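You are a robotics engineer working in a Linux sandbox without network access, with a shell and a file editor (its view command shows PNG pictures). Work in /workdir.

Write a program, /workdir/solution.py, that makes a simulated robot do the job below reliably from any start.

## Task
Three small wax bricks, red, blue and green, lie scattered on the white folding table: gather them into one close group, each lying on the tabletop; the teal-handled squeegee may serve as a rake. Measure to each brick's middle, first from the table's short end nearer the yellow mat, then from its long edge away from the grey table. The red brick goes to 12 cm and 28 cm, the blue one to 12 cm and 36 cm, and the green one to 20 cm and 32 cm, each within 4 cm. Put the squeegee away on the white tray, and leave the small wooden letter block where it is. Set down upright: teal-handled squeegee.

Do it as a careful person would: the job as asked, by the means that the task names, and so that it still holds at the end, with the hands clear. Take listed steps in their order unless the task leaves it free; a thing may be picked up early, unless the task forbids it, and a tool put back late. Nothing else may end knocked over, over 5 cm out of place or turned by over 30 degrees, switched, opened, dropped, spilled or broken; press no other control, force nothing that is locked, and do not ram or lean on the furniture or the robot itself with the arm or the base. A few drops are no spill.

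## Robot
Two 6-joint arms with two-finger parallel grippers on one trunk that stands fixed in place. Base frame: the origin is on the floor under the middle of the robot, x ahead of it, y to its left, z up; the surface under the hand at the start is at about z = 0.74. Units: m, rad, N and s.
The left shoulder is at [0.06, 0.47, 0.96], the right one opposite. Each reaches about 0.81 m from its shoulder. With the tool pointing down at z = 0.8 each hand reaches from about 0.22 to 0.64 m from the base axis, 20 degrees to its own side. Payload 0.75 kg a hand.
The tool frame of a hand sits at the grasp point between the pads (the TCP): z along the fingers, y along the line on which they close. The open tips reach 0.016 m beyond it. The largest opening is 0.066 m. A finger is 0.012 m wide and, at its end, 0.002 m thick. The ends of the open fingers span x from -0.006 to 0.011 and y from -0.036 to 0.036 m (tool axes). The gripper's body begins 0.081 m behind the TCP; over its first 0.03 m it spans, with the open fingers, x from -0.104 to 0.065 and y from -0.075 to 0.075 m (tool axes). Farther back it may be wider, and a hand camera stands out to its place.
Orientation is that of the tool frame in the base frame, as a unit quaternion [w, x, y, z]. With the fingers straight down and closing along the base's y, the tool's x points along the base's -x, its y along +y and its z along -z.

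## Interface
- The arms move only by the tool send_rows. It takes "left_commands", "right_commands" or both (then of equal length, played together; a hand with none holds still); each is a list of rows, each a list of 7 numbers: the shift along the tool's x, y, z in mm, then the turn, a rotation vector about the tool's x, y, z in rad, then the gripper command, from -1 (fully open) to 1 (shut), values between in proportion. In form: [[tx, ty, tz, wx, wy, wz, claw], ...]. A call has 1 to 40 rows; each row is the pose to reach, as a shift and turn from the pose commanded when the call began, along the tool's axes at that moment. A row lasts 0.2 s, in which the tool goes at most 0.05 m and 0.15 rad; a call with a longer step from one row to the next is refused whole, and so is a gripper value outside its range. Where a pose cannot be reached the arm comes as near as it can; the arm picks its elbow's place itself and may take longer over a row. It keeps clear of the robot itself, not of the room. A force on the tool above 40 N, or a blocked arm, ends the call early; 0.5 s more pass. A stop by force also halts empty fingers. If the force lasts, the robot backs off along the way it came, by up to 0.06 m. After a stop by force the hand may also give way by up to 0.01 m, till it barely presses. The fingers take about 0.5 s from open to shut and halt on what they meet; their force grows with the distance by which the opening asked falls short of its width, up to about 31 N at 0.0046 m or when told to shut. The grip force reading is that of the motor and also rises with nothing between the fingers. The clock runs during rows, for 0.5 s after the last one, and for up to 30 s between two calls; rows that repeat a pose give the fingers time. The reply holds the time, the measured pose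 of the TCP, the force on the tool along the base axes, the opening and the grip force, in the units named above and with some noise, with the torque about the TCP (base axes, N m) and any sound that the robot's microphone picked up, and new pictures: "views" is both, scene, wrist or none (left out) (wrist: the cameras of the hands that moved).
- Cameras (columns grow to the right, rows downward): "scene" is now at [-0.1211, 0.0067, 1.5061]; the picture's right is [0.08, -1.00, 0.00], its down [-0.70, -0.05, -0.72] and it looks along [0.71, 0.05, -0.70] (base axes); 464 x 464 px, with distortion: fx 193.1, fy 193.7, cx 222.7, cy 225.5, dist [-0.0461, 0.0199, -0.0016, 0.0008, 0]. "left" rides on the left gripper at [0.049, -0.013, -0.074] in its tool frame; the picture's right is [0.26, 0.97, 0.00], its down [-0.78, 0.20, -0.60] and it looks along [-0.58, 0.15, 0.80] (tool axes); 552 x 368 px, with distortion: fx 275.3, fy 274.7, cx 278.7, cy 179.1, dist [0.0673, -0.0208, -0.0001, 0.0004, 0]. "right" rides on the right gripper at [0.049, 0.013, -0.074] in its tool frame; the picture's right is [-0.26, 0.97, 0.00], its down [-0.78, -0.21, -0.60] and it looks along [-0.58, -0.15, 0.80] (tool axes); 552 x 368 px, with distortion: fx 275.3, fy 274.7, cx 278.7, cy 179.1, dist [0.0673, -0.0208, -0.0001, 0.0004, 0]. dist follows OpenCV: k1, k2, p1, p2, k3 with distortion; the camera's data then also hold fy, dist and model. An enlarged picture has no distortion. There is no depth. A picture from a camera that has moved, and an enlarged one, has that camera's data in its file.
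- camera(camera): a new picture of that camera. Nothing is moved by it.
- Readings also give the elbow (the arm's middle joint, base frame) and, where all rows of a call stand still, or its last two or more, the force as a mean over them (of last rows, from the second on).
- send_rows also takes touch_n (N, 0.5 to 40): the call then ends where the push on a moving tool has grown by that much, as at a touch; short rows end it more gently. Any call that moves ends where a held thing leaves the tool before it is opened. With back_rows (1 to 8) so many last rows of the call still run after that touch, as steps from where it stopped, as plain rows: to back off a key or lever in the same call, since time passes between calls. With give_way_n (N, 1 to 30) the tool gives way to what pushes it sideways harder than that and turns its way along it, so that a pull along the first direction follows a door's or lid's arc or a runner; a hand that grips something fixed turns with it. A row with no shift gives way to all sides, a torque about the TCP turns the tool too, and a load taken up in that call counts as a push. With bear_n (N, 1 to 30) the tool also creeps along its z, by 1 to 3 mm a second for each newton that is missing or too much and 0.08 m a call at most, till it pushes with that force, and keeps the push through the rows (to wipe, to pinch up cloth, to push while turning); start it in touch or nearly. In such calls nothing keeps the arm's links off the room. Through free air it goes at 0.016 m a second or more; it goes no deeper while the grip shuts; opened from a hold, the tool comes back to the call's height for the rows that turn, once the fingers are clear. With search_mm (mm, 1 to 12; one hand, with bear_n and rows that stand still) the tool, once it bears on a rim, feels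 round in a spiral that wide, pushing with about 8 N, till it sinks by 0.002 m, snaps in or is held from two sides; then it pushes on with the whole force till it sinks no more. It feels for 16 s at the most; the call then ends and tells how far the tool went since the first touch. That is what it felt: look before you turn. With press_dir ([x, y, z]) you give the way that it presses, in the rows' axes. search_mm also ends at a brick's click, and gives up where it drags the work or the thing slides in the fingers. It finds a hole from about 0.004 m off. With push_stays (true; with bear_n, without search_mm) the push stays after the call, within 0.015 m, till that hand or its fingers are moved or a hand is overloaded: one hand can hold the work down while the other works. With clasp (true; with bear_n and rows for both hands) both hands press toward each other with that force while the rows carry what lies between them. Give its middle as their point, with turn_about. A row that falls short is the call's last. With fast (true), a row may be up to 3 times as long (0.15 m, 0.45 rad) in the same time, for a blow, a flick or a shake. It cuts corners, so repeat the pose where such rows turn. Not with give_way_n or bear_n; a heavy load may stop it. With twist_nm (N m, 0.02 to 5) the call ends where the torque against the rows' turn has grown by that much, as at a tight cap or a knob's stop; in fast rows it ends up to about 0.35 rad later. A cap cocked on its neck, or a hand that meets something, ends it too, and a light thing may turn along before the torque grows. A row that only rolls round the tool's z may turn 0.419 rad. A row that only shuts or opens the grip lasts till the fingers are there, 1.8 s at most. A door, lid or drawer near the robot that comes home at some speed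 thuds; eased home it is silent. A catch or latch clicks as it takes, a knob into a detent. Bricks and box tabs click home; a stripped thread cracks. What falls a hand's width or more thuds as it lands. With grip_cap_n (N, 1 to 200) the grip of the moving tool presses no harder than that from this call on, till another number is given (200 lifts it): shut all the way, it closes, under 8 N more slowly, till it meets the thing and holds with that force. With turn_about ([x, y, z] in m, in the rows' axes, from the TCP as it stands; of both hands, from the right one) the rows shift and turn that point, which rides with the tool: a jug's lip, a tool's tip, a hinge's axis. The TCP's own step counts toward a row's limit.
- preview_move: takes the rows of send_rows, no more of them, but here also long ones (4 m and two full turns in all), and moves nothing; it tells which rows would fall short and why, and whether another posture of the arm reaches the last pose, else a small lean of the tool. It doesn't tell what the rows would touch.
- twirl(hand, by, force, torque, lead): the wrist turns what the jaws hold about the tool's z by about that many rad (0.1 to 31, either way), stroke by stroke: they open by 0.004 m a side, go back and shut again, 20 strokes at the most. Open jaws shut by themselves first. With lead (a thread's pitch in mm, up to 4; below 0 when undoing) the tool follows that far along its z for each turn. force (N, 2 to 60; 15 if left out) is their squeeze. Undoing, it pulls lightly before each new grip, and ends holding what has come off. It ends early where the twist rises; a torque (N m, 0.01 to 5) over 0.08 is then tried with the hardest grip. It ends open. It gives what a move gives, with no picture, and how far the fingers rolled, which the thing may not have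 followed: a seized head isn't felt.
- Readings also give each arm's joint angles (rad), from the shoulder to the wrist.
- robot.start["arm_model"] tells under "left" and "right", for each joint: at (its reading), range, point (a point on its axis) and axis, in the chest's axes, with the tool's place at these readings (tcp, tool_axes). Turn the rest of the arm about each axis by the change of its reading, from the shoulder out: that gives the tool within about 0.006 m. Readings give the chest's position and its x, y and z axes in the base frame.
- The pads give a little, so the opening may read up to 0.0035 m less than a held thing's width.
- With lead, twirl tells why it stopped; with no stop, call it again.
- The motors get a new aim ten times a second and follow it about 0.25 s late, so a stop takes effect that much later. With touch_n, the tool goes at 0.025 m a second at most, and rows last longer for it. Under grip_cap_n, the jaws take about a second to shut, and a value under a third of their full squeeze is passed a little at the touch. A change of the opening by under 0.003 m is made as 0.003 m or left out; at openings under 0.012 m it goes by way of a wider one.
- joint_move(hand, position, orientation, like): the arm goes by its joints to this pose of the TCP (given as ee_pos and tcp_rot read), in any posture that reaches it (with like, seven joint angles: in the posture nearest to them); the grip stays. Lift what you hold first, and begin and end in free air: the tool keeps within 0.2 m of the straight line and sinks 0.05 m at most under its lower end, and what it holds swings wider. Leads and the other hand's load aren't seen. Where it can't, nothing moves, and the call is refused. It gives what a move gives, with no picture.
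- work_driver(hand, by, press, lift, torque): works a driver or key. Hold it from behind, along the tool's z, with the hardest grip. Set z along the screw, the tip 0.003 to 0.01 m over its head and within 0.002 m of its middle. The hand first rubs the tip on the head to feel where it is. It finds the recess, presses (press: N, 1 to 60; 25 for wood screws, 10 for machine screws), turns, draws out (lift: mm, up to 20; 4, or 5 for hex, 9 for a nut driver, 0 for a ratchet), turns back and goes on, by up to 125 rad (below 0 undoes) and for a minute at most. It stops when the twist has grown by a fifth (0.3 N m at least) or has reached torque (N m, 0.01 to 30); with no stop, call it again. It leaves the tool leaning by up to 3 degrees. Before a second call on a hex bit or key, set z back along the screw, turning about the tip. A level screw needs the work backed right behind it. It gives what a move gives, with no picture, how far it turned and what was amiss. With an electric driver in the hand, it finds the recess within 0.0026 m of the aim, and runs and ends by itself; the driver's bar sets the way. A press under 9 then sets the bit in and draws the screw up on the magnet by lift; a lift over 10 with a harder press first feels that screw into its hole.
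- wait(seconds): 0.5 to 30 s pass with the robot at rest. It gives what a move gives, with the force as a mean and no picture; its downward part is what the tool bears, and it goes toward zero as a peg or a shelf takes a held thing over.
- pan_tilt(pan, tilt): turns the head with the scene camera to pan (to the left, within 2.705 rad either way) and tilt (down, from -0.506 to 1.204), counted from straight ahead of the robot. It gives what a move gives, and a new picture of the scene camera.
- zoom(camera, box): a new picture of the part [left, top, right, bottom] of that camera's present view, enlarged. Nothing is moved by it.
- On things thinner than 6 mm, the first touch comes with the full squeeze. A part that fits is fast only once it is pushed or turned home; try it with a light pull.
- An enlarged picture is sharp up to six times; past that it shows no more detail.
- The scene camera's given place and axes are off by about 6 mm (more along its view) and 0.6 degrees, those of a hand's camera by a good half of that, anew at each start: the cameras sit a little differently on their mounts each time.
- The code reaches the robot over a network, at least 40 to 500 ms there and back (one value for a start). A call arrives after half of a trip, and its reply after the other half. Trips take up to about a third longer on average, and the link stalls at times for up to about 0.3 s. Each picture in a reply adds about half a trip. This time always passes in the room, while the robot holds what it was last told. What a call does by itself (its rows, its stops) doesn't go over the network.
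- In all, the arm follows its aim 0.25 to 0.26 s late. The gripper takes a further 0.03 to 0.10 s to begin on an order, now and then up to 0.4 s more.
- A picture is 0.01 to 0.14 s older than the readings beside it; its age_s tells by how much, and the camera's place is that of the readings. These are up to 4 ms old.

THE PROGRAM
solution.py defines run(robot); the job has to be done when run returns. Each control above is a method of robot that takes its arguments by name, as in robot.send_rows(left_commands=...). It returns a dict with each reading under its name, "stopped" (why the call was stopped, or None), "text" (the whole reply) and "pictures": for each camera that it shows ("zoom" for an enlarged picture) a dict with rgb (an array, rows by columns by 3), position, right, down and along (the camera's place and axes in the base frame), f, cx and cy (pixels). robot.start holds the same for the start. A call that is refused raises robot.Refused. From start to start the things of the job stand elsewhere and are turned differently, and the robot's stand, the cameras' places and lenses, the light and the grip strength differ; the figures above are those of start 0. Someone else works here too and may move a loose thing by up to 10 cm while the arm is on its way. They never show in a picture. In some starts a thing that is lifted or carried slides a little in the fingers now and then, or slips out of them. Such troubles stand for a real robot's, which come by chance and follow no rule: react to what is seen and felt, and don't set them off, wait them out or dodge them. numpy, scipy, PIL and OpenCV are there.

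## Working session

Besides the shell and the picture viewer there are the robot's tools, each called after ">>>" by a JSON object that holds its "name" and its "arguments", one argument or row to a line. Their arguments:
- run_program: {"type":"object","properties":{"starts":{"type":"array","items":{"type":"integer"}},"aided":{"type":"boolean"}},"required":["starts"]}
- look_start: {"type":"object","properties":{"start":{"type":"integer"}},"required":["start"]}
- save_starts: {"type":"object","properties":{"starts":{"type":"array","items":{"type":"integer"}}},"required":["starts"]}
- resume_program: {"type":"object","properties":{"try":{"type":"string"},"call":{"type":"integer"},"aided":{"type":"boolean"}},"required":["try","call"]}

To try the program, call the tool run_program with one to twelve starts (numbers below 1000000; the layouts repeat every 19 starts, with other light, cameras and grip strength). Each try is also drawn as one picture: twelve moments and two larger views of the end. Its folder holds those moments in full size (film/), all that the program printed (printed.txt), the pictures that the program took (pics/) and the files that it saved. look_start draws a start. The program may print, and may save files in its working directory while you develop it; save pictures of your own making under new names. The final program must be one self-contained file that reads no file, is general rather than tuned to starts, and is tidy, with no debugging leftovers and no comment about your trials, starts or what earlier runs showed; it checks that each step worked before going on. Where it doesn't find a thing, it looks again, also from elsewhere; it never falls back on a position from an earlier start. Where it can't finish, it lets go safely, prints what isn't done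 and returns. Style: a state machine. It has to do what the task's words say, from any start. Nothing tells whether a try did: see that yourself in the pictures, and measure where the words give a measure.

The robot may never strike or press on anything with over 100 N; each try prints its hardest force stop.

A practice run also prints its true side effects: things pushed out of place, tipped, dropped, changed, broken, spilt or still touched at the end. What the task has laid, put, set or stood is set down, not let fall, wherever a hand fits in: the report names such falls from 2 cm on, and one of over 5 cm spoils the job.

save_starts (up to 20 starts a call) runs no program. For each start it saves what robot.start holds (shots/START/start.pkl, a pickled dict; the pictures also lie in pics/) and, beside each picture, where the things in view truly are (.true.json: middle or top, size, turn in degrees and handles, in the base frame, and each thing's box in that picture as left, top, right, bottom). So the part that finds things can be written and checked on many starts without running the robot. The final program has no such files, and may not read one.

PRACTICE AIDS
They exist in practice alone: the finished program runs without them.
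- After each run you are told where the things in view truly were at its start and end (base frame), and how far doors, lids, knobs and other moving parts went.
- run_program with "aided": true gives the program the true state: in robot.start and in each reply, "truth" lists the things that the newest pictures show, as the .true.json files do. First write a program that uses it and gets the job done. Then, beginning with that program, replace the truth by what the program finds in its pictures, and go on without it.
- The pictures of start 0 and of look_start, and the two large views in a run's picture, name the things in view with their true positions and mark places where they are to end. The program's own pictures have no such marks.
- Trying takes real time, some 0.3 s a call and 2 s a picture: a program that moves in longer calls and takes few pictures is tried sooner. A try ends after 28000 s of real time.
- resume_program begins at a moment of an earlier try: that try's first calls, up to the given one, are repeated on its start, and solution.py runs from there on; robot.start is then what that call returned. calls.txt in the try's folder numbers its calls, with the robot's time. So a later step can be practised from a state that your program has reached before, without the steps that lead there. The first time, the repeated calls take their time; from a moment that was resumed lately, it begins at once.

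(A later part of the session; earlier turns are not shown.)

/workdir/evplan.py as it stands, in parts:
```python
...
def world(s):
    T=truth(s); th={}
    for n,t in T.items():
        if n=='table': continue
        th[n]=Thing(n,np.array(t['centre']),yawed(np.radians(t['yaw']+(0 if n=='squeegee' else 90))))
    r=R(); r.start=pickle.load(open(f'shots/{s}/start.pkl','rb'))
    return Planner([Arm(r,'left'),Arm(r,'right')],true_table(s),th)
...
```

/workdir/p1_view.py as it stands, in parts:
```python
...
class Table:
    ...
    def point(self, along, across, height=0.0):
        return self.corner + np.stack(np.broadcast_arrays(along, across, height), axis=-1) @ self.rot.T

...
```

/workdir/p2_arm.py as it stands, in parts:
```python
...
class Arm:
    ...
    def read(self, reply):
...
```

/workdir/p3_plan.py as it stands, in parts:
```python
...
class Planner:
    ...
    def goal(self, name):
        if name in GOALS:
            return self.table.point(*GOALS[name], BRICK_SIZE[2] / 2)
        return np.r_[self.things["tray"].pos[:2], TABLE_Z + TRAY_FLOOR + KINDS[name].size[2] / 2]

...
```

```bash
cd /workdir && cat p1c_things.py p1d_tray.py p2_arm.py
```

```text
def box_points(size, rounding, middle=(0, 0, 0)):
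    signs = np.array([[a, b, c] for a in (-1, 1) for b in (-1, 1) for c in (-1, 1)])
    bulges = np.array([[1, 0, 0], [0, 1, 0], [0, 0, 1], [1, 1, 0], [1, 0, 1], [0, 1, 1]])
    bulges = bulges / np.linalg.norm(bulges, axis=1, keepdims=True)
    return (signs[:, None] * (np.array(size) / 2 - rounding + rounding * bulges)).reshape(-1, 3) + middle


class Kind:
    """A thing's size (long side first) and the colour (hues from, to, least saturation) and shape of its coloured part."""

    def __init__(self, size, colour=None, shape=None):
        self.size, self.colour, self.shape = np.array(size), colour, shape


BRICK_SIZE = (0.060, 0.044, 0.018)
BRICKS = ("red", "blue", "green")
KINDS = {
    "red": Kind(BRICK_SIZE, (335, 12, 0.30), box_points(BRICK_SIZE, 0.003)),
    "blue": Kind(BRICK_SIZE, (199, 235, 0.25), box_points(BRICK_SIZE, 0.003)),
    "green": Kind(BRICK_SIZE, (70, 140, 0.15), box_points(BRICK_SIZE, 0.003)),
    "squeegee": Kind((0.130, 0.032, 0.070), (165, 200, 0.23), box_points((0.130, 0.032, 0.056), 0.0005, (0, 0, 0.007))),
    "block": Kind((0.050, 0.034, 0.023), (14, 42, 0.16), box_points((0.050, 0.034, 0.023), 0.0005)),
    "tray": Kind((0.160, 0.130, 0.018)),
}


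class Thing:
    def __init__(self, name, pos, rot, misfit=0.0, size=None):
        self.name, self.pos, self.rot, self.misfit = name, pos, rot, misfit
        self.size = KINDS[name].size if size is None else np.array(size)

    @property
    def heading(self):
        return heading_of(self.rot[:, 0])

    @property
    def tilt(self):
        return float(np.arccos(np.clip(self.rot[2, 2], -1, 1)))

    def clearance(self, points):
        """Distance of each point from the thing's box."""
        outside = np.abs((points - self.pos) @ self.rot) - self.size / 2
        return np.linalg.norm(np.maximum(outside, 0), axis=-1) + np.minimum(outside.max(axis=-1), 0)


def patches(view, name, allowed):
    """Masks of what has this thing's colour where `allowed` holds, largest first; parts of one thing are joined."""
    kind = KINDS[name]
    mask = cv2.morphologyEx(view.coloured(kind.colour).astype(np.uint8), cv2.MORPH_OPEN, np.ones((3, 3), np.uint8))
    count, labels, stats, middles = cv2.connectedComponentsWithStats(mask)
    places = view.on_plane(middles[1:], TABLE_Z + kind.size[2] / 2)
    left = [i for i in np.argsort(-stats[1:, cv2.CC_STAT_AREA]) if stats[i + 1, cv2.CC_STAT_AREA] >= 25 and allowed(places[i])]
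    found = []
    while left and len(found) < 3:
        group = [i for i in left if flat_distance(places[i], places[left[0]]) < kind.size[0]
                 and stats[i + 1, cv2.CC_STAT_AREA] > 0.05 * stats[left[0] + 1, cv2.CC_STAT_AREA]]
        left = [i for i in left if i not in group]
        found.append(np.isin(labels, np.array(group) + 1))
    return found


def free_outline(view, mask):
    """The mask's outline without the stretches along the picture's rim or the robot's black parts."""
    black = cv2.morphologyEx(((view.value < 0.36) & (view.saturation < 0.25)).astype(np.uint8), cv2.MORPH_OPEN, np.ones((4, 4), np.uint8))
    hidden = cv2.dilate(black, np.ones((7, 7), np.uint8))
    hidden[:2], hidden[-2:], hidden[:, :2], hidden[:, -2:] = 1, 1, 1, 1
    contours, _ = cv2.findContours(mask.astype(np.uint8), cv2.RETR_EXTERNAL, cv2.CHAIN_APPROX_NONE)
    pixels = np.vstack([contour[:, 0] for contour in contours])
    pixels = pixels[hidden[pixels[:, 1], pixels[:, 0]] == 0]
    return view.straighten(pixels[::len(pixels) // 120 + 1]), hidden.astype(bool)


def outline_errors(view, outline, points):
    """How many pixels each outline point lies outside the silhouette of the convex body of `points`."""
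    local = (points - view.pos) @ view.rot
    flat = local[:, :2] / np.maximum(local[:, 2:], 0.005) * view.focal
    hull = flat[cv2.convexHull(flat.astype(np.float32), returnPoints=False)[:, 0]]
    edges = np.roll(hull, -1, axis=0) - hull
    normals = edges[:, ::-1] * [1, -1] / (np.linalg.norm(edges, axis=1, keepdims=True) + 1e-9)
    return (outline @ normals.T - (normals * hull).sum(axis=1)).max(axis=1) + 0.5


def fit_thing(view, name, mask, guesses, spread):
    """The pose whose silhouette best matches the mask, within about `spread` (shift, turn) of one of the guesses."""
    shape = KINDS[name].shape
    outline, hidden = free_outline(view, mask)
    if len(outline) < 20:
        return None

    def pose(change, guess):
        return guess[0] + change[:3], turn(change[3:]) @ guess[1]

    def errors(change, guess):
        pos, rot = pose(change, guess)
        off = outline_errors(view, outline, shape @ rot.T + pos)
        return np.r_[np.sign(off) * np.sqrt(np.log1p(off ** 2)) * np.sqrt(30 / len(off)), change / spread]

    guesses = sorted(guesses, key=lambda guess: np.sum(errors(np.zeros(6), guess) ** 2))[:3]
    fits = [(least_squares(errors, np.zeros(6), args=(guess,), x_scale=[0.01] * 3 + [0.2] * 3, max_nfev=40), guess) for guess in guesses]
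    fit, guess = min(fits, key=lambda pair: pair[0].cost)
    pos, rot = pose(fit.x, guess)
    drawn = np.zeros(mask.shape, np.uint8)
    cv2.fillConvexPoly(drawn, cv2.convexHull(np.round(view.project(shape @ rot.T + pos) * 8).astype(np.int32)), 1, shift=3)
    hidden |= (view.saturation > 0.28) & ~mask
    wrong = ((drawn > 0) != mask) & ~hidden
    return Thing(name, pos, rot, misfit=wrong.sum() / mask.sum())


def resting_guesses(view, name, mask, floor, rolls):
    guesses = []
    for roll in rolls:
        lie = turn([roll, 0, 0])
        height = floor + np.abs(lie[2]) @ KINDS[name].size / 2
        middle = view.on_plane([columns.mean(), rows.mean()], height + (lie @ KINDS[name].shape.mean(axis=0))[2])
        for heading in np.arange(0, np.pi, np.pi / 12):
            rot = yawed(heading) @ lie
            guesses.append((middle - rot @ KINDS[name].shape.mean(axis=0), rot))
    return guesses


def find_thing(view, name, allowed, spread, floor=TABLE_Z, rolls=(0.0,)):
    """The thing resting on `floor`, rolled about its long side by one of `rolls`; None where nothing fits."""
    fits = [fit_thing(view, name, mask, resting_guesses(view, name, mask, floor, rolls), spread)
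            for mask in patches(view, name, allowed)]
    return min((fit for fit in fits if fit and fit.misfit < 0.45), key=lambda fit: fit.misfit, default=None)


SCENE_SPREAD = np.array([1, 1, 0.001, 0.004, 0.004, 10])
HAND_SPREAD = np.array([1, 1, 0.008, 0.05, 0.05, 10])


def find_tray(view, table):
    """The white tray: a light rim with shade outside it and a dark wall inside it."""
    cell, half = 0.002, 290
    length, width, height = KINDS["tray"].size
    offsets = np.arange(-half, half + 1) * cell
    along, across = np.meshgrid(0.38 + offsets, Table.WIDTH / 2 + offsets)
    pale = np.where((view.value < 0.36) | ((view.saturation > 0.25) & view.coloured((60, 15, 0.25))), np.nan, view.grey)
    top = view.sample(pale, table.point(along, across, height))
    allowed = ((along > 0.02) & (along < 0.8) & (across > 0.02) & (across < Table.WIDTH - 0.02)).astype(np.uint8)
    best = (0.0, None, None)
    for degrees in range(0, 180, 3):
        spin = cv2.getRotationMatrix2D((half, half), degrees, 1)
        grey = cv2.warpAffine(top, spin, top.shape, borderValue=np.nan)
        score = np.zeros_like(grey)
        for axis, reach, side in ((1, length / 2, width), (0, width / 2, length)):
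            for sign in (-1, 1):
                outside, rim, wall, floor = (np.roll(grey, -sign * round((reach - inward) / cell), axis)
                                             for inward in (-0.004, 0.005, 0.013, 0.021))
                evidence = np.clip(rim - outside, -0.04, 0.1) + np.clip(np.minimum(rim, floor) - wall, -0.02, 0.1)
                span = int((side - 0.03) / cell) | 1
                score += cv2.blur(np.nan_to_num(evidence), (1, span) if axis else (span, 1))
        score *= cv2.warpAffine(allowed, spin, top.shape)
        row, column = np.unravel_index(score.argmax(), score.shape)
        if score[row, column] > best[0]:
            best = (score[row, column], (cv2.invertAffineTransform(spin) @ [column, row, 1] - half) * cell, np.radians(degrees))
    score, shift, heading = best
    if score < 0.3:
        return None
    return Thing("tray", table.point(0.38 + shift[0], Table.WIDTH / 2 + shift[1], height / 2), table.rot @ yawed(heading), -score)


# ----------------------------------------------------------------------- arm

class Arm:
    """Kinematics and motion of one arm, with the joints' friction taken up ahead of each move."""

    JOINTS = [0, 1, 3, 4, 5, 6]
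    FULL_OPENING = 0.066
    WRIST_TO_TCP = 0.2
    ARM_LENGTH = 0.606
    WRIST_REACH = 0.578

    def __init__(self, robot, side):
        self.robot, self.side = robot, side
        start = robot.start
        model = start["arm_model"][side]
        chest, origin = np.array(start["chest axes"]).T, np.array(start["chest position"])
        self.zero = np.array(model["at"])[self.JOINTS]
        self.limits = np.array(model["range"])[self.JOINTS]
        self.points = np.array(model["point"])[self.JOINTS] @ chest.T + origin
        axes = np.array(model["axis"])[self.JOINTS] @ chest.T
        self.axes = axes / np.linalg.norm(axes, axis=1, keepdims=True)
        self.tcp_zero = chest @ model["tcp"] + origin
        self.rot_zero = Rotation.from_matrix(chest @ np.array(model["tool_axes"]).T).as_matrix()
        self.shoulder = self.points[1]
        self.slack = np.zeros(6)
        self.claw = -1.0
        self.read(start)

    def read(self, reply):
        w, x, y, z = reply[self.side + "_tcp_rot"]
        self.pos = np.array(reply[self.side + "_ee_pos"])
        self.rot = Rotation.from_quat([x, y, z, w]).as_matrix()
        self.joints = np.array(reply[self.side + "_joint angles"])[self.JOINTS]
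        self.opening = reply[self.side + "_opening"]
        self.stopped = reply["stopped"]
        self.reply = reply

    def forward(self, joints):
        """The tool's place and axes, and the Jacobian."""
        rot, shift, points, axes = np.eye(3), np.zeros(3), [], []
        for point, axis, step in zip(self.points, self.axes, turn(self.axes * (joints - self.zero)[:, None])):
            points.append(rot @ point + shift)
            axes.append(rot @ axis)
            shift = shift + rot @ (point - step @ point)
            rot = rot @ step
        pos = rot @ self.tcp_zero + shift
        return pos, rot @ self.rot_zero, np.vstack([np.cross(axes, pos - np.array(points)).T, np.array(axes).T])

    def inverse(self, pos, rot, seed):
        joints = seed.copy()
        for _ in range(40):
            p, r, jacobian = self.forward(joints)
            error = np.r_[pos - p, turn_of(rot @ r.T)]
            if np.abs(error).max() < 2e-5:
                break
            step = np.linalg.solve(jacobian.T @ jacobian + 1e-6 * np.eye(6), jacobian.T @ error)
            joints += step * min(1.0, 0.4 / np.abs(step).max())
            joints[2] = max(joints[2], 0.15)
        return joints

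    def stretch(self, pos, rot):
        return np.linalg.norm(pos - self.WRIST_TO_TCP * rot[..., 2] - self.shoulder, axis=-1)

    def at_ease(self, pos, rot):
        """For a stack of poses: which lie well inside the reach and the wrist's range."""
        span = pos - self.WRIST_TO_TCP * rot[:, :, 2] - self.shoulder
        stretch, bearing = np.linalg.norm(span, axis=1), np.arctan2(span[:, 1], span[:, 0])
        pitch = np.arcsin(span[:, 2] / stretch) - np.arccos(np.minimum(stretch / self.ARM_LENGTH, 1))
        forearm = np.column_stack([np.cos(pitch) * np.cos(bearing), np.cos(pitch) * np.sin(bearing), np.sin(pitch)])
        bend = np.arccos(np.clip((forearm * rot[:, :, 2]).sum(axis=1), -1, 1))
        roll = np.abs(wrap(np.arctan2(-rot[:, 1, 0], -rot[:, 0, 0]) - bearing))
        leaning = rot[:, 2, 2] > -0.99
        steep_enough = np.where(leaning, np.arcsin(rot[:, 2, 2]) < pitch - 0.3, True)
        return (stretch > 0.19) & (stretch < self.WRIST_REACH) & (bend < 2.0) & steep_enough & (roll < np.where(leaning, 2.0, 2.75))

    def drawn_in(self, pos, rot):
        """`pos`, shifted towards the shoulder as far as is needed to keep the arm bent."""
        span = pos - self.WRIST_TO_TCP * rot[:, 2] - self.shoulder
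        excess = np.hypot(*span[:2]) - np.sqrt((self.WRIST_REACH - 0.005) ** 2 - span[2] ** 2)
        return pos - max(excess, 0.0) * towards(heading_of(span))

    def posture(self, pos, rot):
        """Joint angles for a pose, elbow up and wrist bent down; None where it is out of reach."""
        if not 0.15 < self.stretch(pos, rot) < self.WRIST_REACH + 0.017:
            return None
        wrist = pos - self.WRIST_TO_TCP * rot[:, 2]
        swing = wrap(heading_of(wrist - self.shoulder) - heading_of(self.points[4] - self.shoulder))
        seed = self.zero.copy()
        seed[0] += swing * self.axes[0, 2]
        seed[5] += turn_of((yawed(swing) @ self.rot_zero).T @ rot)[2] * (self.axes[5] @ self.rot_zero[:, 2])
        joints = self.inverse(pos, rot, seed)
        joints[[3, 5]] = wrap(joints[[3, 5]])
        inside = np.all(joints > self.limits[:, 0] + 0.05) and np.all(joints < self.limits[:, 1] - 0.05)
        return joints if inside and joints[4] > 0.15 and abs(joints[3]) < 1.6 else None

    def _slack_range(self, pos):
        """How far each joint's command must lead before the joint follows, backward and forward."""
        shoulder = 0.002 + 0.048 * min(flat_distance(pos, self.shoulder), 0.58)
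        return (-np.array([0.002, shoulder, 0.008, 0.003, 0.004, 0.003]),
                np.array([0.002, 0.010, 0.010, 0.003, 0.004, 0.003]))

    def _send(self, rows, **options):
        rows = [[float(v) for v in row] for row in rows]
        self.read(self.robot.send_rows(**{self.side + "_commands": rows}, **options))

    def move(self, pos, rot, pace=0.03, **options):
        """A straight move at `pace` m a row. False where it is out of reach or was stopped."""
        goal = self.posture(pos, rot)
        if goal is None:
            return False
        joints = start = self.inverse(self.pos, self.rot, self.joints)
        count = int(max(np.linalg.norm(pos - self.pos) / pace, np.abs(goal - start)[[0, 3, 5]].sum() / 0.11,
                        np.linalg.norm(turn_of(self.rot.T @ rot)) / 0.09)) + 1
        aims = [self.forward(joints + self.slack)[:2]]
        for share in np.arange(1, count + 1) / count:
            between = start + share * (goal - start)
            place = self.pos + share * (pos - self.pos)
            reached = self.inverse(place, self.forward(between)[1], joints)
            self.slack = np.clip(self.slack + 12 * (reached - joints), *self._slack_range(place))
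            joints = reached
            aim = self.forward(joints + self.slack)[:2]
            leap = max(np.linalg.norm(aim[0] - aims[-1][0]) / 0.045, np.linalg.norm(turn_of(aims[-1][1].T @ aim[1])) / 0.135)
            (p, r), parts = aims[-1], int(leap) + 1
            aims += [(p + (aim[0] - p) * k / parts, r @ turn(turn_of(r.T @ aim[1]) * k / parts)) for k in range(1, parts + 1)]
        for first in range(0, len(aims) - 1, 20):
            p, r = aims[first]
            self._send([[*(1000 * r.T @ (q - p)), *turn_of(r.T @ s), self.claw] for q, s in aims[first + 1:first + 21]], **options)
            if self.stopped:
                self.slack[:] = 0.0
                return False
        return True

    def settle(self, pos, rot, within=0.002, pace=0.03):
        """Move, and correct what the soft joints leave over."""
        for _ in range(4):
            if not self.move(pos, rot, pace):
                return False
            if np.linalg.norm(self.pos - pos) < within:
                break
        return True

    def set_opening(self, width, **options):
        self.claw = float(np.clip(1 - 2 * width / self.FULL_OPENING, -1, 1))
        self._send([[0] * 6 + [self.claw]] * 2, **options)
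```

```bash
cd /workdir && cat p3_plan.py dev.py evplan.py mk.py
```

```text
# ------------------------------------------------------------------ planning

GOALS = {"red": (0.12, 0.28), "blue": (0.12, 0.36), "green": (0.20, 0.32)}
TRAY_FLOOR = 0.015
PAD = np.array([0.0025, 0.0, 0.008])
TIP = np.array([0.0025, 0.0, 0.016])
HALF_TURN = yawed(np.pi)


def hand_points(opening):
    """Points on the fingers, the camera, the gripper's body and the wrist, in the tool's frame."""
    fingers = [(x, side * y, 0.016 - d) for d in (0, 0.01, 0.02, 0.035, 0.05, 0.07) for side in (-1, 1)
               for x in (-0.006 - 0.2 * d, 0.011 + 0.2 * d) for y in (opening / 2, opening / 2 + 0.003 + 0.45 * d)]
    camera = [(x, y, -0.062) for x in (0.04, 0.06) for y in (-0.022, 0.022)]
    body = [(x, y, -0.081) for x in np.linspace(-0.104, 0.065, 7) for y in np.linspace(-0.075, 0.075, 6)]
    wrist = [(*(0.05 * towards(a)[:2]), z) for a in np.arange(6) * np.pi / 3 for z in (-0.15, -0.21)]
    return np.array(fingers + camera + body + wrist)


OPEN_HAND, SHUT_HAND = hand_points(Arm.FULL_OPENING), hand_points(0.0)


def hull_points(name):
    """Points round the lower and the upper rim of a thing."""
    size = KINDS[name].size
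    return np.array([(x, y, z) for x in np.linspace(-0.5, 0.5, int(size[0] / 0.02) + 2)
                     for y in (-0.5, 0, 0.5) for z in (-0.5, 0.5)]) * size


def clearance(points, pos, rot, obstacles):
    """For a stack of poses: the least distance from `points`, which ride with the pose, to an obstacle."""
    placed = pos[:, None] + points @ rot.transpose(0, 2, 1)
    return np.min([thing.clearance(placed).min(axis=1) for thing in obstacles], axis=0)


def crowding(gap):
    return np.where(gap > 0.005, 150 * np.maximum(0.025 - gap, 0), np.inf)


class Grip:
    """An arm's hold across a thing's short side, the fingers leaning along its long side."""

    def __init__(self, arm, name, lean):
        self.arm, self.name, self.lean = arm, name, lean
        height = 0.043 if name == "squeegee" else 0.003 + 0.008 * np.cos(lean) + 0.0085 * np.sin(lean)
        self.rot = tool_axes(0.0, lean)
        self.pos = (height - KINDS[name].size[2] / 2) * UP - self.rot @ PAD

    def tool(self, pos, rot):
        return pos + rot @ self.pos, rot @ self.rot

    def costs(self, pos, rot, obstacles):
        """How awkward this grip is for each of a stack of the thing's poses; infinite where it won't do."""
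        pos, rot = self.tool(pos, rot)
        costs = np.full(len(pos), np.inf)
        fine = self.arm.at_ease(pos, rot)
        if fine.any():
            pos, rot = pos[fine], rot[fine]
            gap = np.min([clearance(OPEN_HAND, pos - back * rot[:, :, 2], rot, obstacles) for back in (0, 0.04)], axis=0)
            costs[fine] = crowding(gap) + 35 * np.maximum(self.arm.stretch(pos, rot) - 0.55, 0) + 1.5 * self.lean ** 2
        return costs


class Poses:
    """Poses in which a thing might be set down, each with a cost."""

    def __init__(self, name, places, headings, costs, obstacles):
        self.pos = np.repeat(np.array(places), len(headings), axis=0)
        self.rot = np.tile(turn(np.outer(headings, UP)), (len(places), 1, 1))
        self.costs = np.ravel(costs) + crowding(clearance(hull_points(name), self.pos, self.rot, obstacles) - 0.004)

    def costs_for(self, grip, obstacles, flipped=False):
        costs, fine = self.costs.copy(), np.isfinite(self.costs)
        costs[fine] += grip.costs(self.pos[fine], self.rot[fine] @ HALF_TURN if flipped else self.rot[fine], obstacles)
        return costs


class Carry:
    """A plan: take `thing` with `grip` and set it down as `target`."""

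    def __init__(self, grip, thing, target, final):
        self.grip, self.thing, self.target, self.final = grip, thing, target, final
        self.arm = grip.arm


class Draw:
    """A plan: press on a brick with the shut fingers and slide it over the table by `shift`."""

    def __init__(self, arm, thing, rot, offset, shift):
        self.arm, self.thing, self.rot, self.offset, self.shift = arm, thing, rot, offset, shift

    def tool(self, pos):
        """The tool's place at which the fingertips' lower edge meets the top of the brick at `pos`."""
        edge = TIP + [0.0085 * (self.rot[2, 2] > -0.99), 0, 0]
        return pos + self.offset + BRICK_SIZE[2] / 2 * UP - self.rot @ edge


class Planner:
    def __init__(self, arms, table, things):
        self.arms, self.table, self.things = arms, table, things
        self.fixtures = [
            Thing("jars", table.point(0.72, Table.WIDTH + 0.265, 0.085), table.rot, size=(1.0, 0.5, 0.18)),
            Thing("robot's plate", np.array([-0.135, 0.0, 0.79]), np.eye(3), size=(0.6, 1.4, 0.09)),
        ]

    def obstacles(self, *without):
        return self.fixtures + [thing for name, thing in self.things.items() if name not in without]

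    def over_tray(self, pos):
        tray = self.things.get("tray")
        return tray is not None and tray.clearance(np.r_[pos[:2], tray.pos[2]]) < 0

    def goal(self, name):
        if name in GOALS:
            return self.table.point(*GOALS[name], BRICK_SIZE[2] / 2)
        return np.r_[self.things["tray"].pos[:2], TABLE_Z + TRAY_FLOOR + KINDS[name].size[2] / 2]

    def grips(self, name):
        leans = (0, 12, 24, 34) if name == "squeegee" else (0, 15, 25, 35, 43)
        return [Grip(arm, name, np.radians(lean)) for arm in self.arms for lean in leans]

    def goal_poses(self, name):
        if name == "squeegee":
            askew = np.radians([-33, -20, 0, 20, 33])
            headings = self.things["tray"].heading + np.r_[askew, askew + np.pi]
            return Poses(name, [self.goal(name)], headings, [0, 0.5, 0.8, 0.5, 0] * 2, self.obstacles(name, "tray"))
        shifts = [np.zeros(3)] + [radius * towards(a) for radius in (0.01, 0.02) for a in np.arange(8) * np.pi / 4]
        headings = heading_of(self.table.rot[:, 0]) + np.arange(24) * np.pi / 12
        costs = np.add.outer(150 * np.linalg.norm(shifts, axis=1), 0.1 * np.abs(np.sin(2 * headings)))
        return Poses(name, self.goal(name) + shifts, headings, costs, self.obstacles(name))

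    def free_poses(self, name, places, costs):
        """Poses on the tabletop that leave the other things and their goals free."""
        size = KINDS[name].size
        measures = self.table.measure(places)
        inside = np.minimum(measures[:, 0], Table.WIDTH / 2 - np.abs(measures[:, 1] - Table.WIDTH / 2)) > size[0] / 2 + 0.015
        goals = [Thing(other, self.goal(other), np.eye(3), size=(0.06, 0.06, 0.018)) for other in BRICKS if other != name
                 and not (other in self.things and flat_distance(self.things[other].pos, self.goal(other)) < 0.04)]
        headings = np.arange(18) * np.pi / 9
        return Poses(name, places[inside], headings, np.repeat(costs[inside], len(headings)), self.obstacles(name) + goals)

    def pick(self, grip):
        """The cost of taking the thing with this grip, and its pose turned the way that suits."""
        thing = self.things[grip.name]
        rots = np.array([thing.rot, thing.rot @ HALF_TURN])
        obstacles = self.obstacles(grip.name, "tray" if self.over_tray(thing.pos) else None)
        costs = grip.costs(np.array([thing.pos] * 2), rots, obstacles)
        costs += 0.1 * (1 - rots[:, :, 0] @ towards(heading_of(thing.pos - grip.arm.shoulder)))
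        return costs.min(), Thing(grip.name, thing.pos, rots[costs.argmin()])

    def place(self, grip, poses, rot, extra=0.0):
        """The cheapest of `poses` for a thing now turned as `rot`: its cost and the thing set down there."""
        costs = poses.costs_for(grip, self.obstacles(grip.name)) + extra + 0.2 * (1 - poses.rot[:, :, 0] @ rot[:, 0])
        best = costs.argmin()
        return costs[best], Thing(grip.name, poses.pos[best], poses.rot[best])

    def best_carry(self, name, poses, final, extra=0.0):
        best, plan = np.inf, None
        for grip in self.grips(name):
            cost, thing = self.pick(grip)
            if cost < best:
                more, target = self.place(grip, poses, thing.rot, extra)
                if cost + more < best:
                    best, plan = cost + more, Carry(grip, thing, target, final)
        return plan

    def can_pick(self, name):
        return any(np.isfinite(self.pick(grip)[0]) for grip in self.grips(name))

    def can_place(self, name):
        goals = self.goal_poses(name)
        return any(np.isfinite(goals.costs_for(grip, self.obstacles(name))).any() for grip in self.grips(name))

    def carry(self, name):
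        """Straight to the goal, else to a place from which another grip gets it there."""
        goals, obstacles = self.goal_poses(name), self.obstacles(name)
        plan = self.best_carry(name, goals, True)
        if plan or not self.can_pick(name):
            return plan
        thing, goal = self.things[name], self.goal(name)
        places = np.array([[x, y, TABLE_Z + thing.size[2] / 2] for x in np.arange(0.26, 0.57, 0.025) for y in np.arange(-0.2, 0.21, 0.025)])
        spots = self.free_poses(name, places, np.linalg.norm(places - thing.pos, axis=1) + np.linalg.norm(places - goal, axis=1))
        onward = np.full(len(spots.costs), np.inf)
        for grip in self.grips(name):
            last = goals.costs_for(grip, obstacles).min()
            if np.isfinite(last):
                for flipped in (False, True):
                    onward = np.minimum(onward, last + spots.costs_for(grip, obstacles, flipped))
        return self.best_carry(name, spots, False, onward)

    def aside(self, name, away_from):
        """A carry that only takes a thing out of the way."""
        thing = self.things[name]
        places = np.array([[x, y, TABLE_Z + thing.size[2] / 2] for x in np.arange(0.26, 0.6, 0.04) for y in np.arange(-0.44, 0.45, 0.04)])
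        places = places[np.linalg.norm(places - away_from, axis=1) > 0.2]
        return self.best_carry(name, self.free_poses(name, places, 3 * np.linalg.norm(places - thing.pos, axis=1)), False)

    def draw(self, name):
        """Slide a brick that no grip can take to where one can."""
        thing, obstacles = self.things[name], self.obstacles(name)
        shifts = np.array([length * towards(a) for length in np.arange(0.04, 0.25, 0.02) for a in np.arange(24) * np.pi / 12])
        ends = thing.pos + shifts
        reach = np.min([np.linalg.norm((ends - arm.shoulder)[:, :2], axis=1) for arm in self.arms], axis=0)
        slides = (shifts[:, None] * np.linspace(0.15, 1, 8)[:, None]).reshape(-1, 3)
        gaps = clearance(hull_points(name), thing.pos + slides, np.tile(thing.rot, (len(slides), 1, 1)), obstacles).reshape(len(shifts), -1)
        now = clearance(hull_points(name), thing.pos[None], thing.rot[None], obstacles)[0]
        measures = self.table.measure(ends)
        inside = np.minimum(measures[:, 0], Table.WIDTH / 2 - np.abs(measures[:, 1] - Table.WIDTH / 2)) > 0.05
        costs = (crowding(gaps.min(axis=1) + max(0.01 - now, 0)) + 0.5 * crowding(gaps[:, -1] - 0.01) + 40 * np.maximum(reach - 0.555, 0)
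                 + 5 * np.linalg.norm(shifts, axis=1) + np.linalg.norm(ends - self.goal(name), axis=1) + np.where(inside, 0, np.inf))
        best, plan = np.inf, None
        for arm in self.arms:
            bearing = heading_of(thing.pos - arm.shoulder)
            for lean, swing, inward in [(lean, swing, inward) for lean in np.radians([0, 20, 35, 43, 50, 56])
                                        for swing in np.radians([0, -15, 15, -35, 35]) for inward in (0.0, 0.012)]:
                trial = Draw(arm, thing, tool_axes(bearing + swing, lean), -inward * towards(bearing), None)
                start = trial.tool(thing.pos)
                awkward = 35 * max(arm.stretch(start, trial.rot) - 0.55, 0) + 1.5 * lean ** 2 + 60 * inward + 0.3 * abs(swing)
                if not arm.at_ease(start[None], trial.rot[None])[0]:
                    continue
                for index in np.argsort(costs)[:25]:
                    if costs[index] + awkward >= best:
                        break
                    way = np.vstack([start + np.outer(np.linspace(0, 1, 8), shifts[index]), start - 0.05 * trial.rot[:, 2]])
                    rots = np.tile(trial.rot, (len(way), 1, 1))
                    cost = costs[index] + awkward + 0.5 * crowding(clearance(SHUT_HAND, way, rots, obstacles).min())
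                    if cost < best and arm.at_ease(way, rots).all():
                        best, plan = cost, Draw(arm, thing, trial.rot, trial.offset, shifts[index])
        return plan

    def route(self, grip, start, end):
        """Tool poses by which a held thing goes from `start` to over `end`: low, and clear of the other things."""
        arm, obstacles = grip.arm, self.obstacles(grip.name)
        points = np.vstack([hand_points(KINDS[grip.name].size[1]), (hull_points(grip.name) - grip.pos) @ grip.rot])
        postures = [arm.posture(*pose) for pose in (start, end)]
        if any(joints is None for joints in postures):
            return None
        shares = np.linspace(0, 1, 25)
        rots = np.array([arm.forward(postures[0] + share * (postures[1] - postures[0]))[1] for share in shares])
        sideways = towards(heading_of(end[0] - start[0]) + np.pi / 2)
        best, poses = -np.inf, None
        for lift in (0.03, 0.045, 0.07, 0.1, 0.13):
            first, last = (arm.drawn_in(pos + lift * UP, rot) for pos, rot in (start, end))
            for detour in (0.0, 0.04, -0.04, 0.08, -0.08, 0.13, -0.13):
                middle = arm.drawn_in((first + last) / 2 + detour * sideways, rots[12])
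                middle[2] = max(first[2], last[2])
                way = np.vstack([np.linspace(first, middle, 13), np.linspace(middle, last, 13)[1:]])
                measures = self.table.measure(middle)
                if arm.stretch(way, rots).min() < 0.2 or not (measures[0] > 0.04 and 0.04 < measures[1] < Table.WIDTH - 0.04):
                    continue
                gap = clearance(points, way, rots, obstacles)
                worth = min(gap.min(), 0.016) + 0.1 * min(gap[3:-3].min(), 0.03) - 0.03 * lift - 0.005 * abs(detour)
                if worth > best:
                    best, poses = worth, [(first, start[1]), (middle, rots[12]), (last, end[1])]
        return poses
import json,pickle,glob,os,sys
src=''.join(open(f).read() for f in sorted(glob.glob('/workdir/p[0-9]*.py')))
exec(compile(src,'all.py','exec'))
np.set_printoptions(precision=1,suppress=True,linewidth=200)
def truth(s):
    s%=19; things=[]
    for c in ['scene','left','right']:
        for t in json.load(open(f'/workdir/shots/{s}/pics/000_{c}.true.json'))['things']:
            t=dict(t); t.pop('box',None)
            if t not in things: things.append(t)
    T={}
    wax=[t for t in things if 'wax' in t['name']]
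    for n,t in zip(('green','red','blue'),wax): T[n]=t
    for t in things:
        for k,n in(('squee','squeegee'),('tray','tray'),('letter','block'),('folding','table')):
            if k in t['name']: T[n]=t
    return T
def true_table(s):
    t=truth(s)['table']['top']; return Table(t[0]-0.91,t[1]-0.37,0)
DS=[19,20,21,23,26,27,28,32,33,36]
def data(s): return pickle.load(open(f'/workdir/runs/006_start{s}/data.pkl','rb'))
exec(open('dev.py').read())
import time
class R: pass
def world(s):
    T=truth(s); th={}
    for n,t in T.items():
        if n=='table': continue
        th[n]=Thing(n,np.array(t['centre']),yawed(np.radians(t['yaw']+(0 if n=='squeegee' else 90))))
    r=R(); r.start=pickle.load(open(f'shots/{s}/start.pkl','rb'))
    return Planner([Arm(r,'left'),Arm(r,'right')],true_table(s),th)
if __name__=='__main__':
  for s in range(19):
    P=world(s); o=f'{s:2d}'; t0=time.time()
    for n in BRICKS+('squeegee',):
        o+=f' |{n[0]}:'
        for k in range(4):
            p=P.carry(n)
            if p is None:
                d=P.draw(n) if n in BRICKS and not P.can_pick(n) else None
                if d is None: o+=' NONE'; break
                o+=f' draw{d.arm.side[0]}{np.degrees(np.arccos(-d.rot[2,2])):.0f}/{np.linalg.norm(d.shift)*100:.0f}'
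                P.things[n]=Thing(n,d.thing.pos+d.shift,d.thing.rot); continue
            rt=P.route(p.grip,p.grip.tool(p.thing.pos,p.thing.rot),p.grip.tool(p.target.pos,p.target.rot))
            o+=f' {p.arm.side[0].upper()}{np.degrees(p.grip.lean):.0f}'+(f'^{(rt[0][0][2]-p.grip.tool(p.thing.pos,p.thing.rot)[0][2])*100:.0f}' if rt else '^NOROUTE')
            if p.final and flat_distance(p.target.pos,P.goal(n))>0.001: o+=f'(off{flat_distance(p.target.pos,P.goal(n))*100:.0f})'
            P.things[n]=p.target
            if p.final: break
    print(o,f'{time.time()-t0:.0f}s')
import sys,cv2,numpy as np
# mk.py out cols scale files...
out,cols,sc=sys.argv[1],int(sys.argv[2]),float(sys.argv[3])
ims=[cv2.imread(f) for f in sys.argv[4:]]
H=max(i.shape[0] for i in ims);W=max(i.shape[1] for i in ims)
L=[]
for f,i in zip(sys.argv[4:],ims):
    c=np.zeros((H,W,3),np.uint8);c[:i.shape[0],:i.shape[1]]=i
    c=cv2.resize(c,None,fx=sc,fy=sc,interpolation=cv2.INTER_AREA if sc<1 else cv2.INTER_CUBIC)
    cv2.putText(c,f.split('/')[-1][:-4],(3,14),0,0.45,(255,0,255),1);L.append(c)
while len(L)%cols: L.append(np.zeros_like(L[0]))
cv2.imwrite(out,np.vstack([np.hstack(L[i:i+cols]) for i in range(0,len(L),cols)]))
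```

```bash
cd /workdir && cat ev1.py t_data.py; ls runs runs/006_start19; ls start0/pics; cat shots/4/pics/000_scene.true.json | head -80
```

```text
exec(open('dev.py').read())
import time
E={}
for s in DS:
    D=data(s); t0=time.time(); tt=true_table(s); T=truth(s)
    sk=sketch_table(View(D['full'])); v=View(D['wide']); r=fit_table(v,sk)
    if r is None: print(s,'none'); continue
    t,m=r; v=View(D['zoom'],m); o=''
    def on(p):
        a,c,_=t.measure(p); return -0.02<a<0.88 and -0.05<c<0.74
    for n in('red','blue','green','squeegee','block'):
        th=find_thing(v,n,on,SCENE_SPREAD)
        if th is None: o+=' | none'; continue
        if n not in T: continue
        e=(t.measure(th.pos)-tt.measure(T[n]['centre']))*1000; ye=wrap(np.degrees(th.heading)-T[n]['yaw']-(0 if n=='squeegee' else 90),180)
        o+=f' | {n[:2]} {e[0]:4.0f}{e[1]:4.0f} {ye:3.0f}° {th.misfit:.2f}'
    print(s,o,f'{time.time()-t0:.1f}s')

import pickle
def run(robot):
    A={s:Arm(robot,s) for s in('left','right')}
    D={}
    for s,a in A.items():
        a.move(np.array([a.pos[0],a.pos[1],1.02]),a.rot)
        a.move(np.array([0.34,a.shoulder[1],1.02]),tool_axes(0))
    r=robot.pan_tilt(pan=0.0,tilt=0.9); p=D['full']=r['pictures']['scene']
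    P=np.array([[x,y,0.74] for x in(0.18,0.9) for y in(-0.55,0.5)])
    q=(P-p['position'])@np.c_[p['right'],p['down'],p['along']]; u=q[:,:2]/q[:,2:]*p['f']+[p['cx'],p['cy']]
    box=[int(v) for v in np.clip(np.r_[u.min(0),u.max(0)],0,463)]
    D['wide']=robot.zoom(camera='scene',box=box)['pictures']['zoom']
    T=[t for t in robot.start['truth'] if 'table' in t['name']][0]['top']
    P=np.array([[x,y,0.74] for x in(max(0.19,T[0]-0.94),0.85) for y in(T[1]-0.40,T[1]+0.40)])
    q=(P-p['position'])@np.c_[p['right'],p['down'],p['along']]; u=q[:,:2]/q[:,2:]*p['f']+[p['cx'],p['cy']]
    box=[int(v) for v in np.clip(np.r_[u.min(0),u.max(0)],0,463)]
    D['zoom']=robot.zoom(camera='scene',box=box)['pictures']['zoom']
    a=A['right']
    for k,(pos,lean) in enumerate([([0.36,T[1]-0.08,0.93],0.0),([0.30,T[1]-0.08,0.86],0.0)]):
        print(a.settle(np.array(pos),tool_axes(np.pi,lean)),a.pos,a.joints)
        D[f'end{k}']=robot.camera(camera='right')['pictures']['right']
    D['table']=T
    pickle.dump(D,open('data.pkl','wb'))
runs:
002_start1
003_start0
004_start0
004_start10
004_start3
005_start7
006_start19
006_start20
006_start21
006_start23
006_start26
006_start27
006_start28
006_start32
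006_start33
006_start36

runs/006_start19:
calls.txt
data.pkl
film
film.png
pics
printed.txt
solution.py
000_left.json
000_left.png
000_right.json
000_right.png
000_scene.json
000_scene.png
{"time_s": 0.0, "things": [{"name": "encaustic wax cake", "centre": [0.595, -0.059, 0.749], "size": [0.044, 0.06, 0.018], "yaw": 73.0, "tilt": 0, "foot_top_z": [0.74, 0.758], "box": [257, 165, 271, 179]}, {"name": "white folding table", "top": [1.19, 0.1, 0.74], "size": [1.68, 0.66], "yaw": 180.0}, {"name": "encaustic wax cake", "centre": [0.53, -0.153, 0.749], "size": [0.044, 0.06, 0.018], "yaw": 166.0, "tilt": 0, "foot_top_z": [0.74, 0.758], "box": [277, 180, 293, 193]}, {"name": "encaustic wax cake", "centre": [0.68, 0.16, 0.749], "size": [0.044, 0.06, 0.018], "yaw": -69.0, "tilt": 0, "foot_top_z": [0.74, 0.758], "box": [213, 147, 224, 159]}, {"name": "teal-handled squeegee", "centre": [0.393, -0.217, 0.775], "size": [0.13, 0.032, 0.07], "yaw": 84.0, "tilt": 0, "foot_top_z": [0.74, 0.81], "box": [284, 199, 323, 222]}, {"name": "gesso tray", "centre": [0.419, 0.294, 0.749], "size": [0.13, 0.16, 0.018], "yaw": -144.0, "tilt": 0, "foot_top_z": [0.74, 0.758], "box": [153, 174, 200, 212]}, {"name": "wood type letter A", "centre": [0.757, -0.08, 0.751], "size": [0.034, 0.05, 0.023], "yaw": 180.0, "tilt": 0, "foot_top_z": [0.74, 0.763], "box": [265, 143, 277, 152]}]}
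```

>>> {"name": "look_start", "arguments": {
  "start": 4
}}

```text
clock: 0.0
left_ee_pos: [0.3571, 0.2178, 0.9975]
left_tcp_rot: [-0.004, 0.001, 1.0, 0.004]
left_wrist_force: [-0.5, -0.2, 0.2]
left_ft_torque: [-0.01, 0.02, -0.02]
left_opening: 0.0659
left_grip_force: 0.1
left_joint angles: [0.703, 0.126, 0.0, 1.623, 0.0, 1.405, 0.702]
left_elbow: [0.1342, 0.4072, 1.25]
right_ee_pos: [0.3756, -0.182, 0.9451]
right_tcp_rot: [-0.005, -0.001, 1.0, -0.004]
right_wrist_force: [-0.5, -0.1, 0.0]
right_ft_torque: [0.04, -0.04, -0.02]
right_opening: 0.0659
right_grip_force: 0.1
right_joint angles: [0.74, 0.29, 0.0, 1.571, 0.002, 1.295, 0.737]
right_elbow: [0.1651, -0.3738, 1.231]
chest position: [-0.0001, -0.0001, 0.96]
chest axes: [[1.0, -0.0004, 0.0], [0.0004, 1.0, 0.0], [0.0, 0.0, 1.0]]
head pan, tilt: [0.162, 1.038]
pictures: runs/007_start4/pics/000_scene.png, runs/007_start4/pics/000_right.png, runs/007_start4/pics/000_left.png
```

View /workdir/runs/007_start4/pics/000_scene.png

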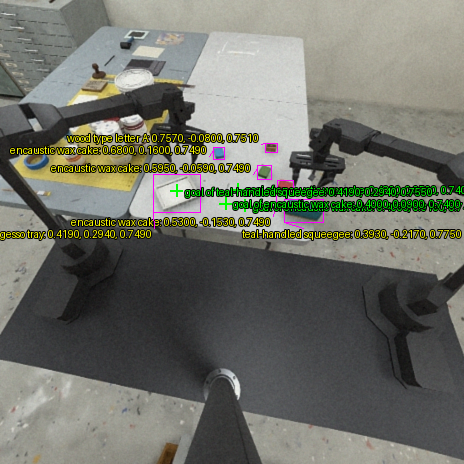

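```bash
cd /workdir && cat > lay.py <<'EOF'
exec(open('evplan.py').read().split("if __name__")[0])
def draw_world(P,title='',S=500):
    im=np.full((int(0.95*S),int(1.2*S),3),255,np.uint8)
    def px(p): return (int((0.6-p[1])*S),int((0.95-p[0])*S))
    def poly(pts,c,fill=False):
        a=np.array([px(p) for p in pts],np.int32)
        (cv2.fillPoly(im,[a],c) if fill else cv2.polylines(im,[a],True,c,1))
    t=P.table; poly([t.point(0,0),t.point(1,0),t.point(1,.74),t.point(0,.74)],(0,0,0))
    poly([(0.163,-.6),(0.163,.6),(0,.6),(0,-.6)],(90,90,90),True)
    C=dict(red=(0,0,220),blue=(220,60,0),green=(0,160,0),squeegee=(160,160,0),block=(60,140,200),tray=(170,170,170))
    for n,th in P.things.items():
        poly([th.pos+th.rot@(np.array([a,b,0])*th.size/2) for a,b in((1,1),(1,-1),(-1,-1),(-1,1))],C[n],True)
    for n in BRICKS: cv2.circle(im,px(P.goal(n)),int(0.04*S),C[n],1)
    for a in P.arms:
        for r in (0.578,):
            cv2.circle(im,px(a.shoulder),int(r*S),(200,150,200),1)
    cv2.putText(im,title,(5,25),0,0.9,(0,0,0),2)
    return im
if __name__=='__main__':
    ims=[draw_world(world(s),str(s),330) for s in range(19)]
    ims.append(np.zeros_like(ims[0]))
    cv2.imwrite('my/lay.png',np.vstack([np.hstack(ims[i:i+4]) for i in range(0,20,4)]))
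EOF
python3 lay.py
```

```text
(no output)
```

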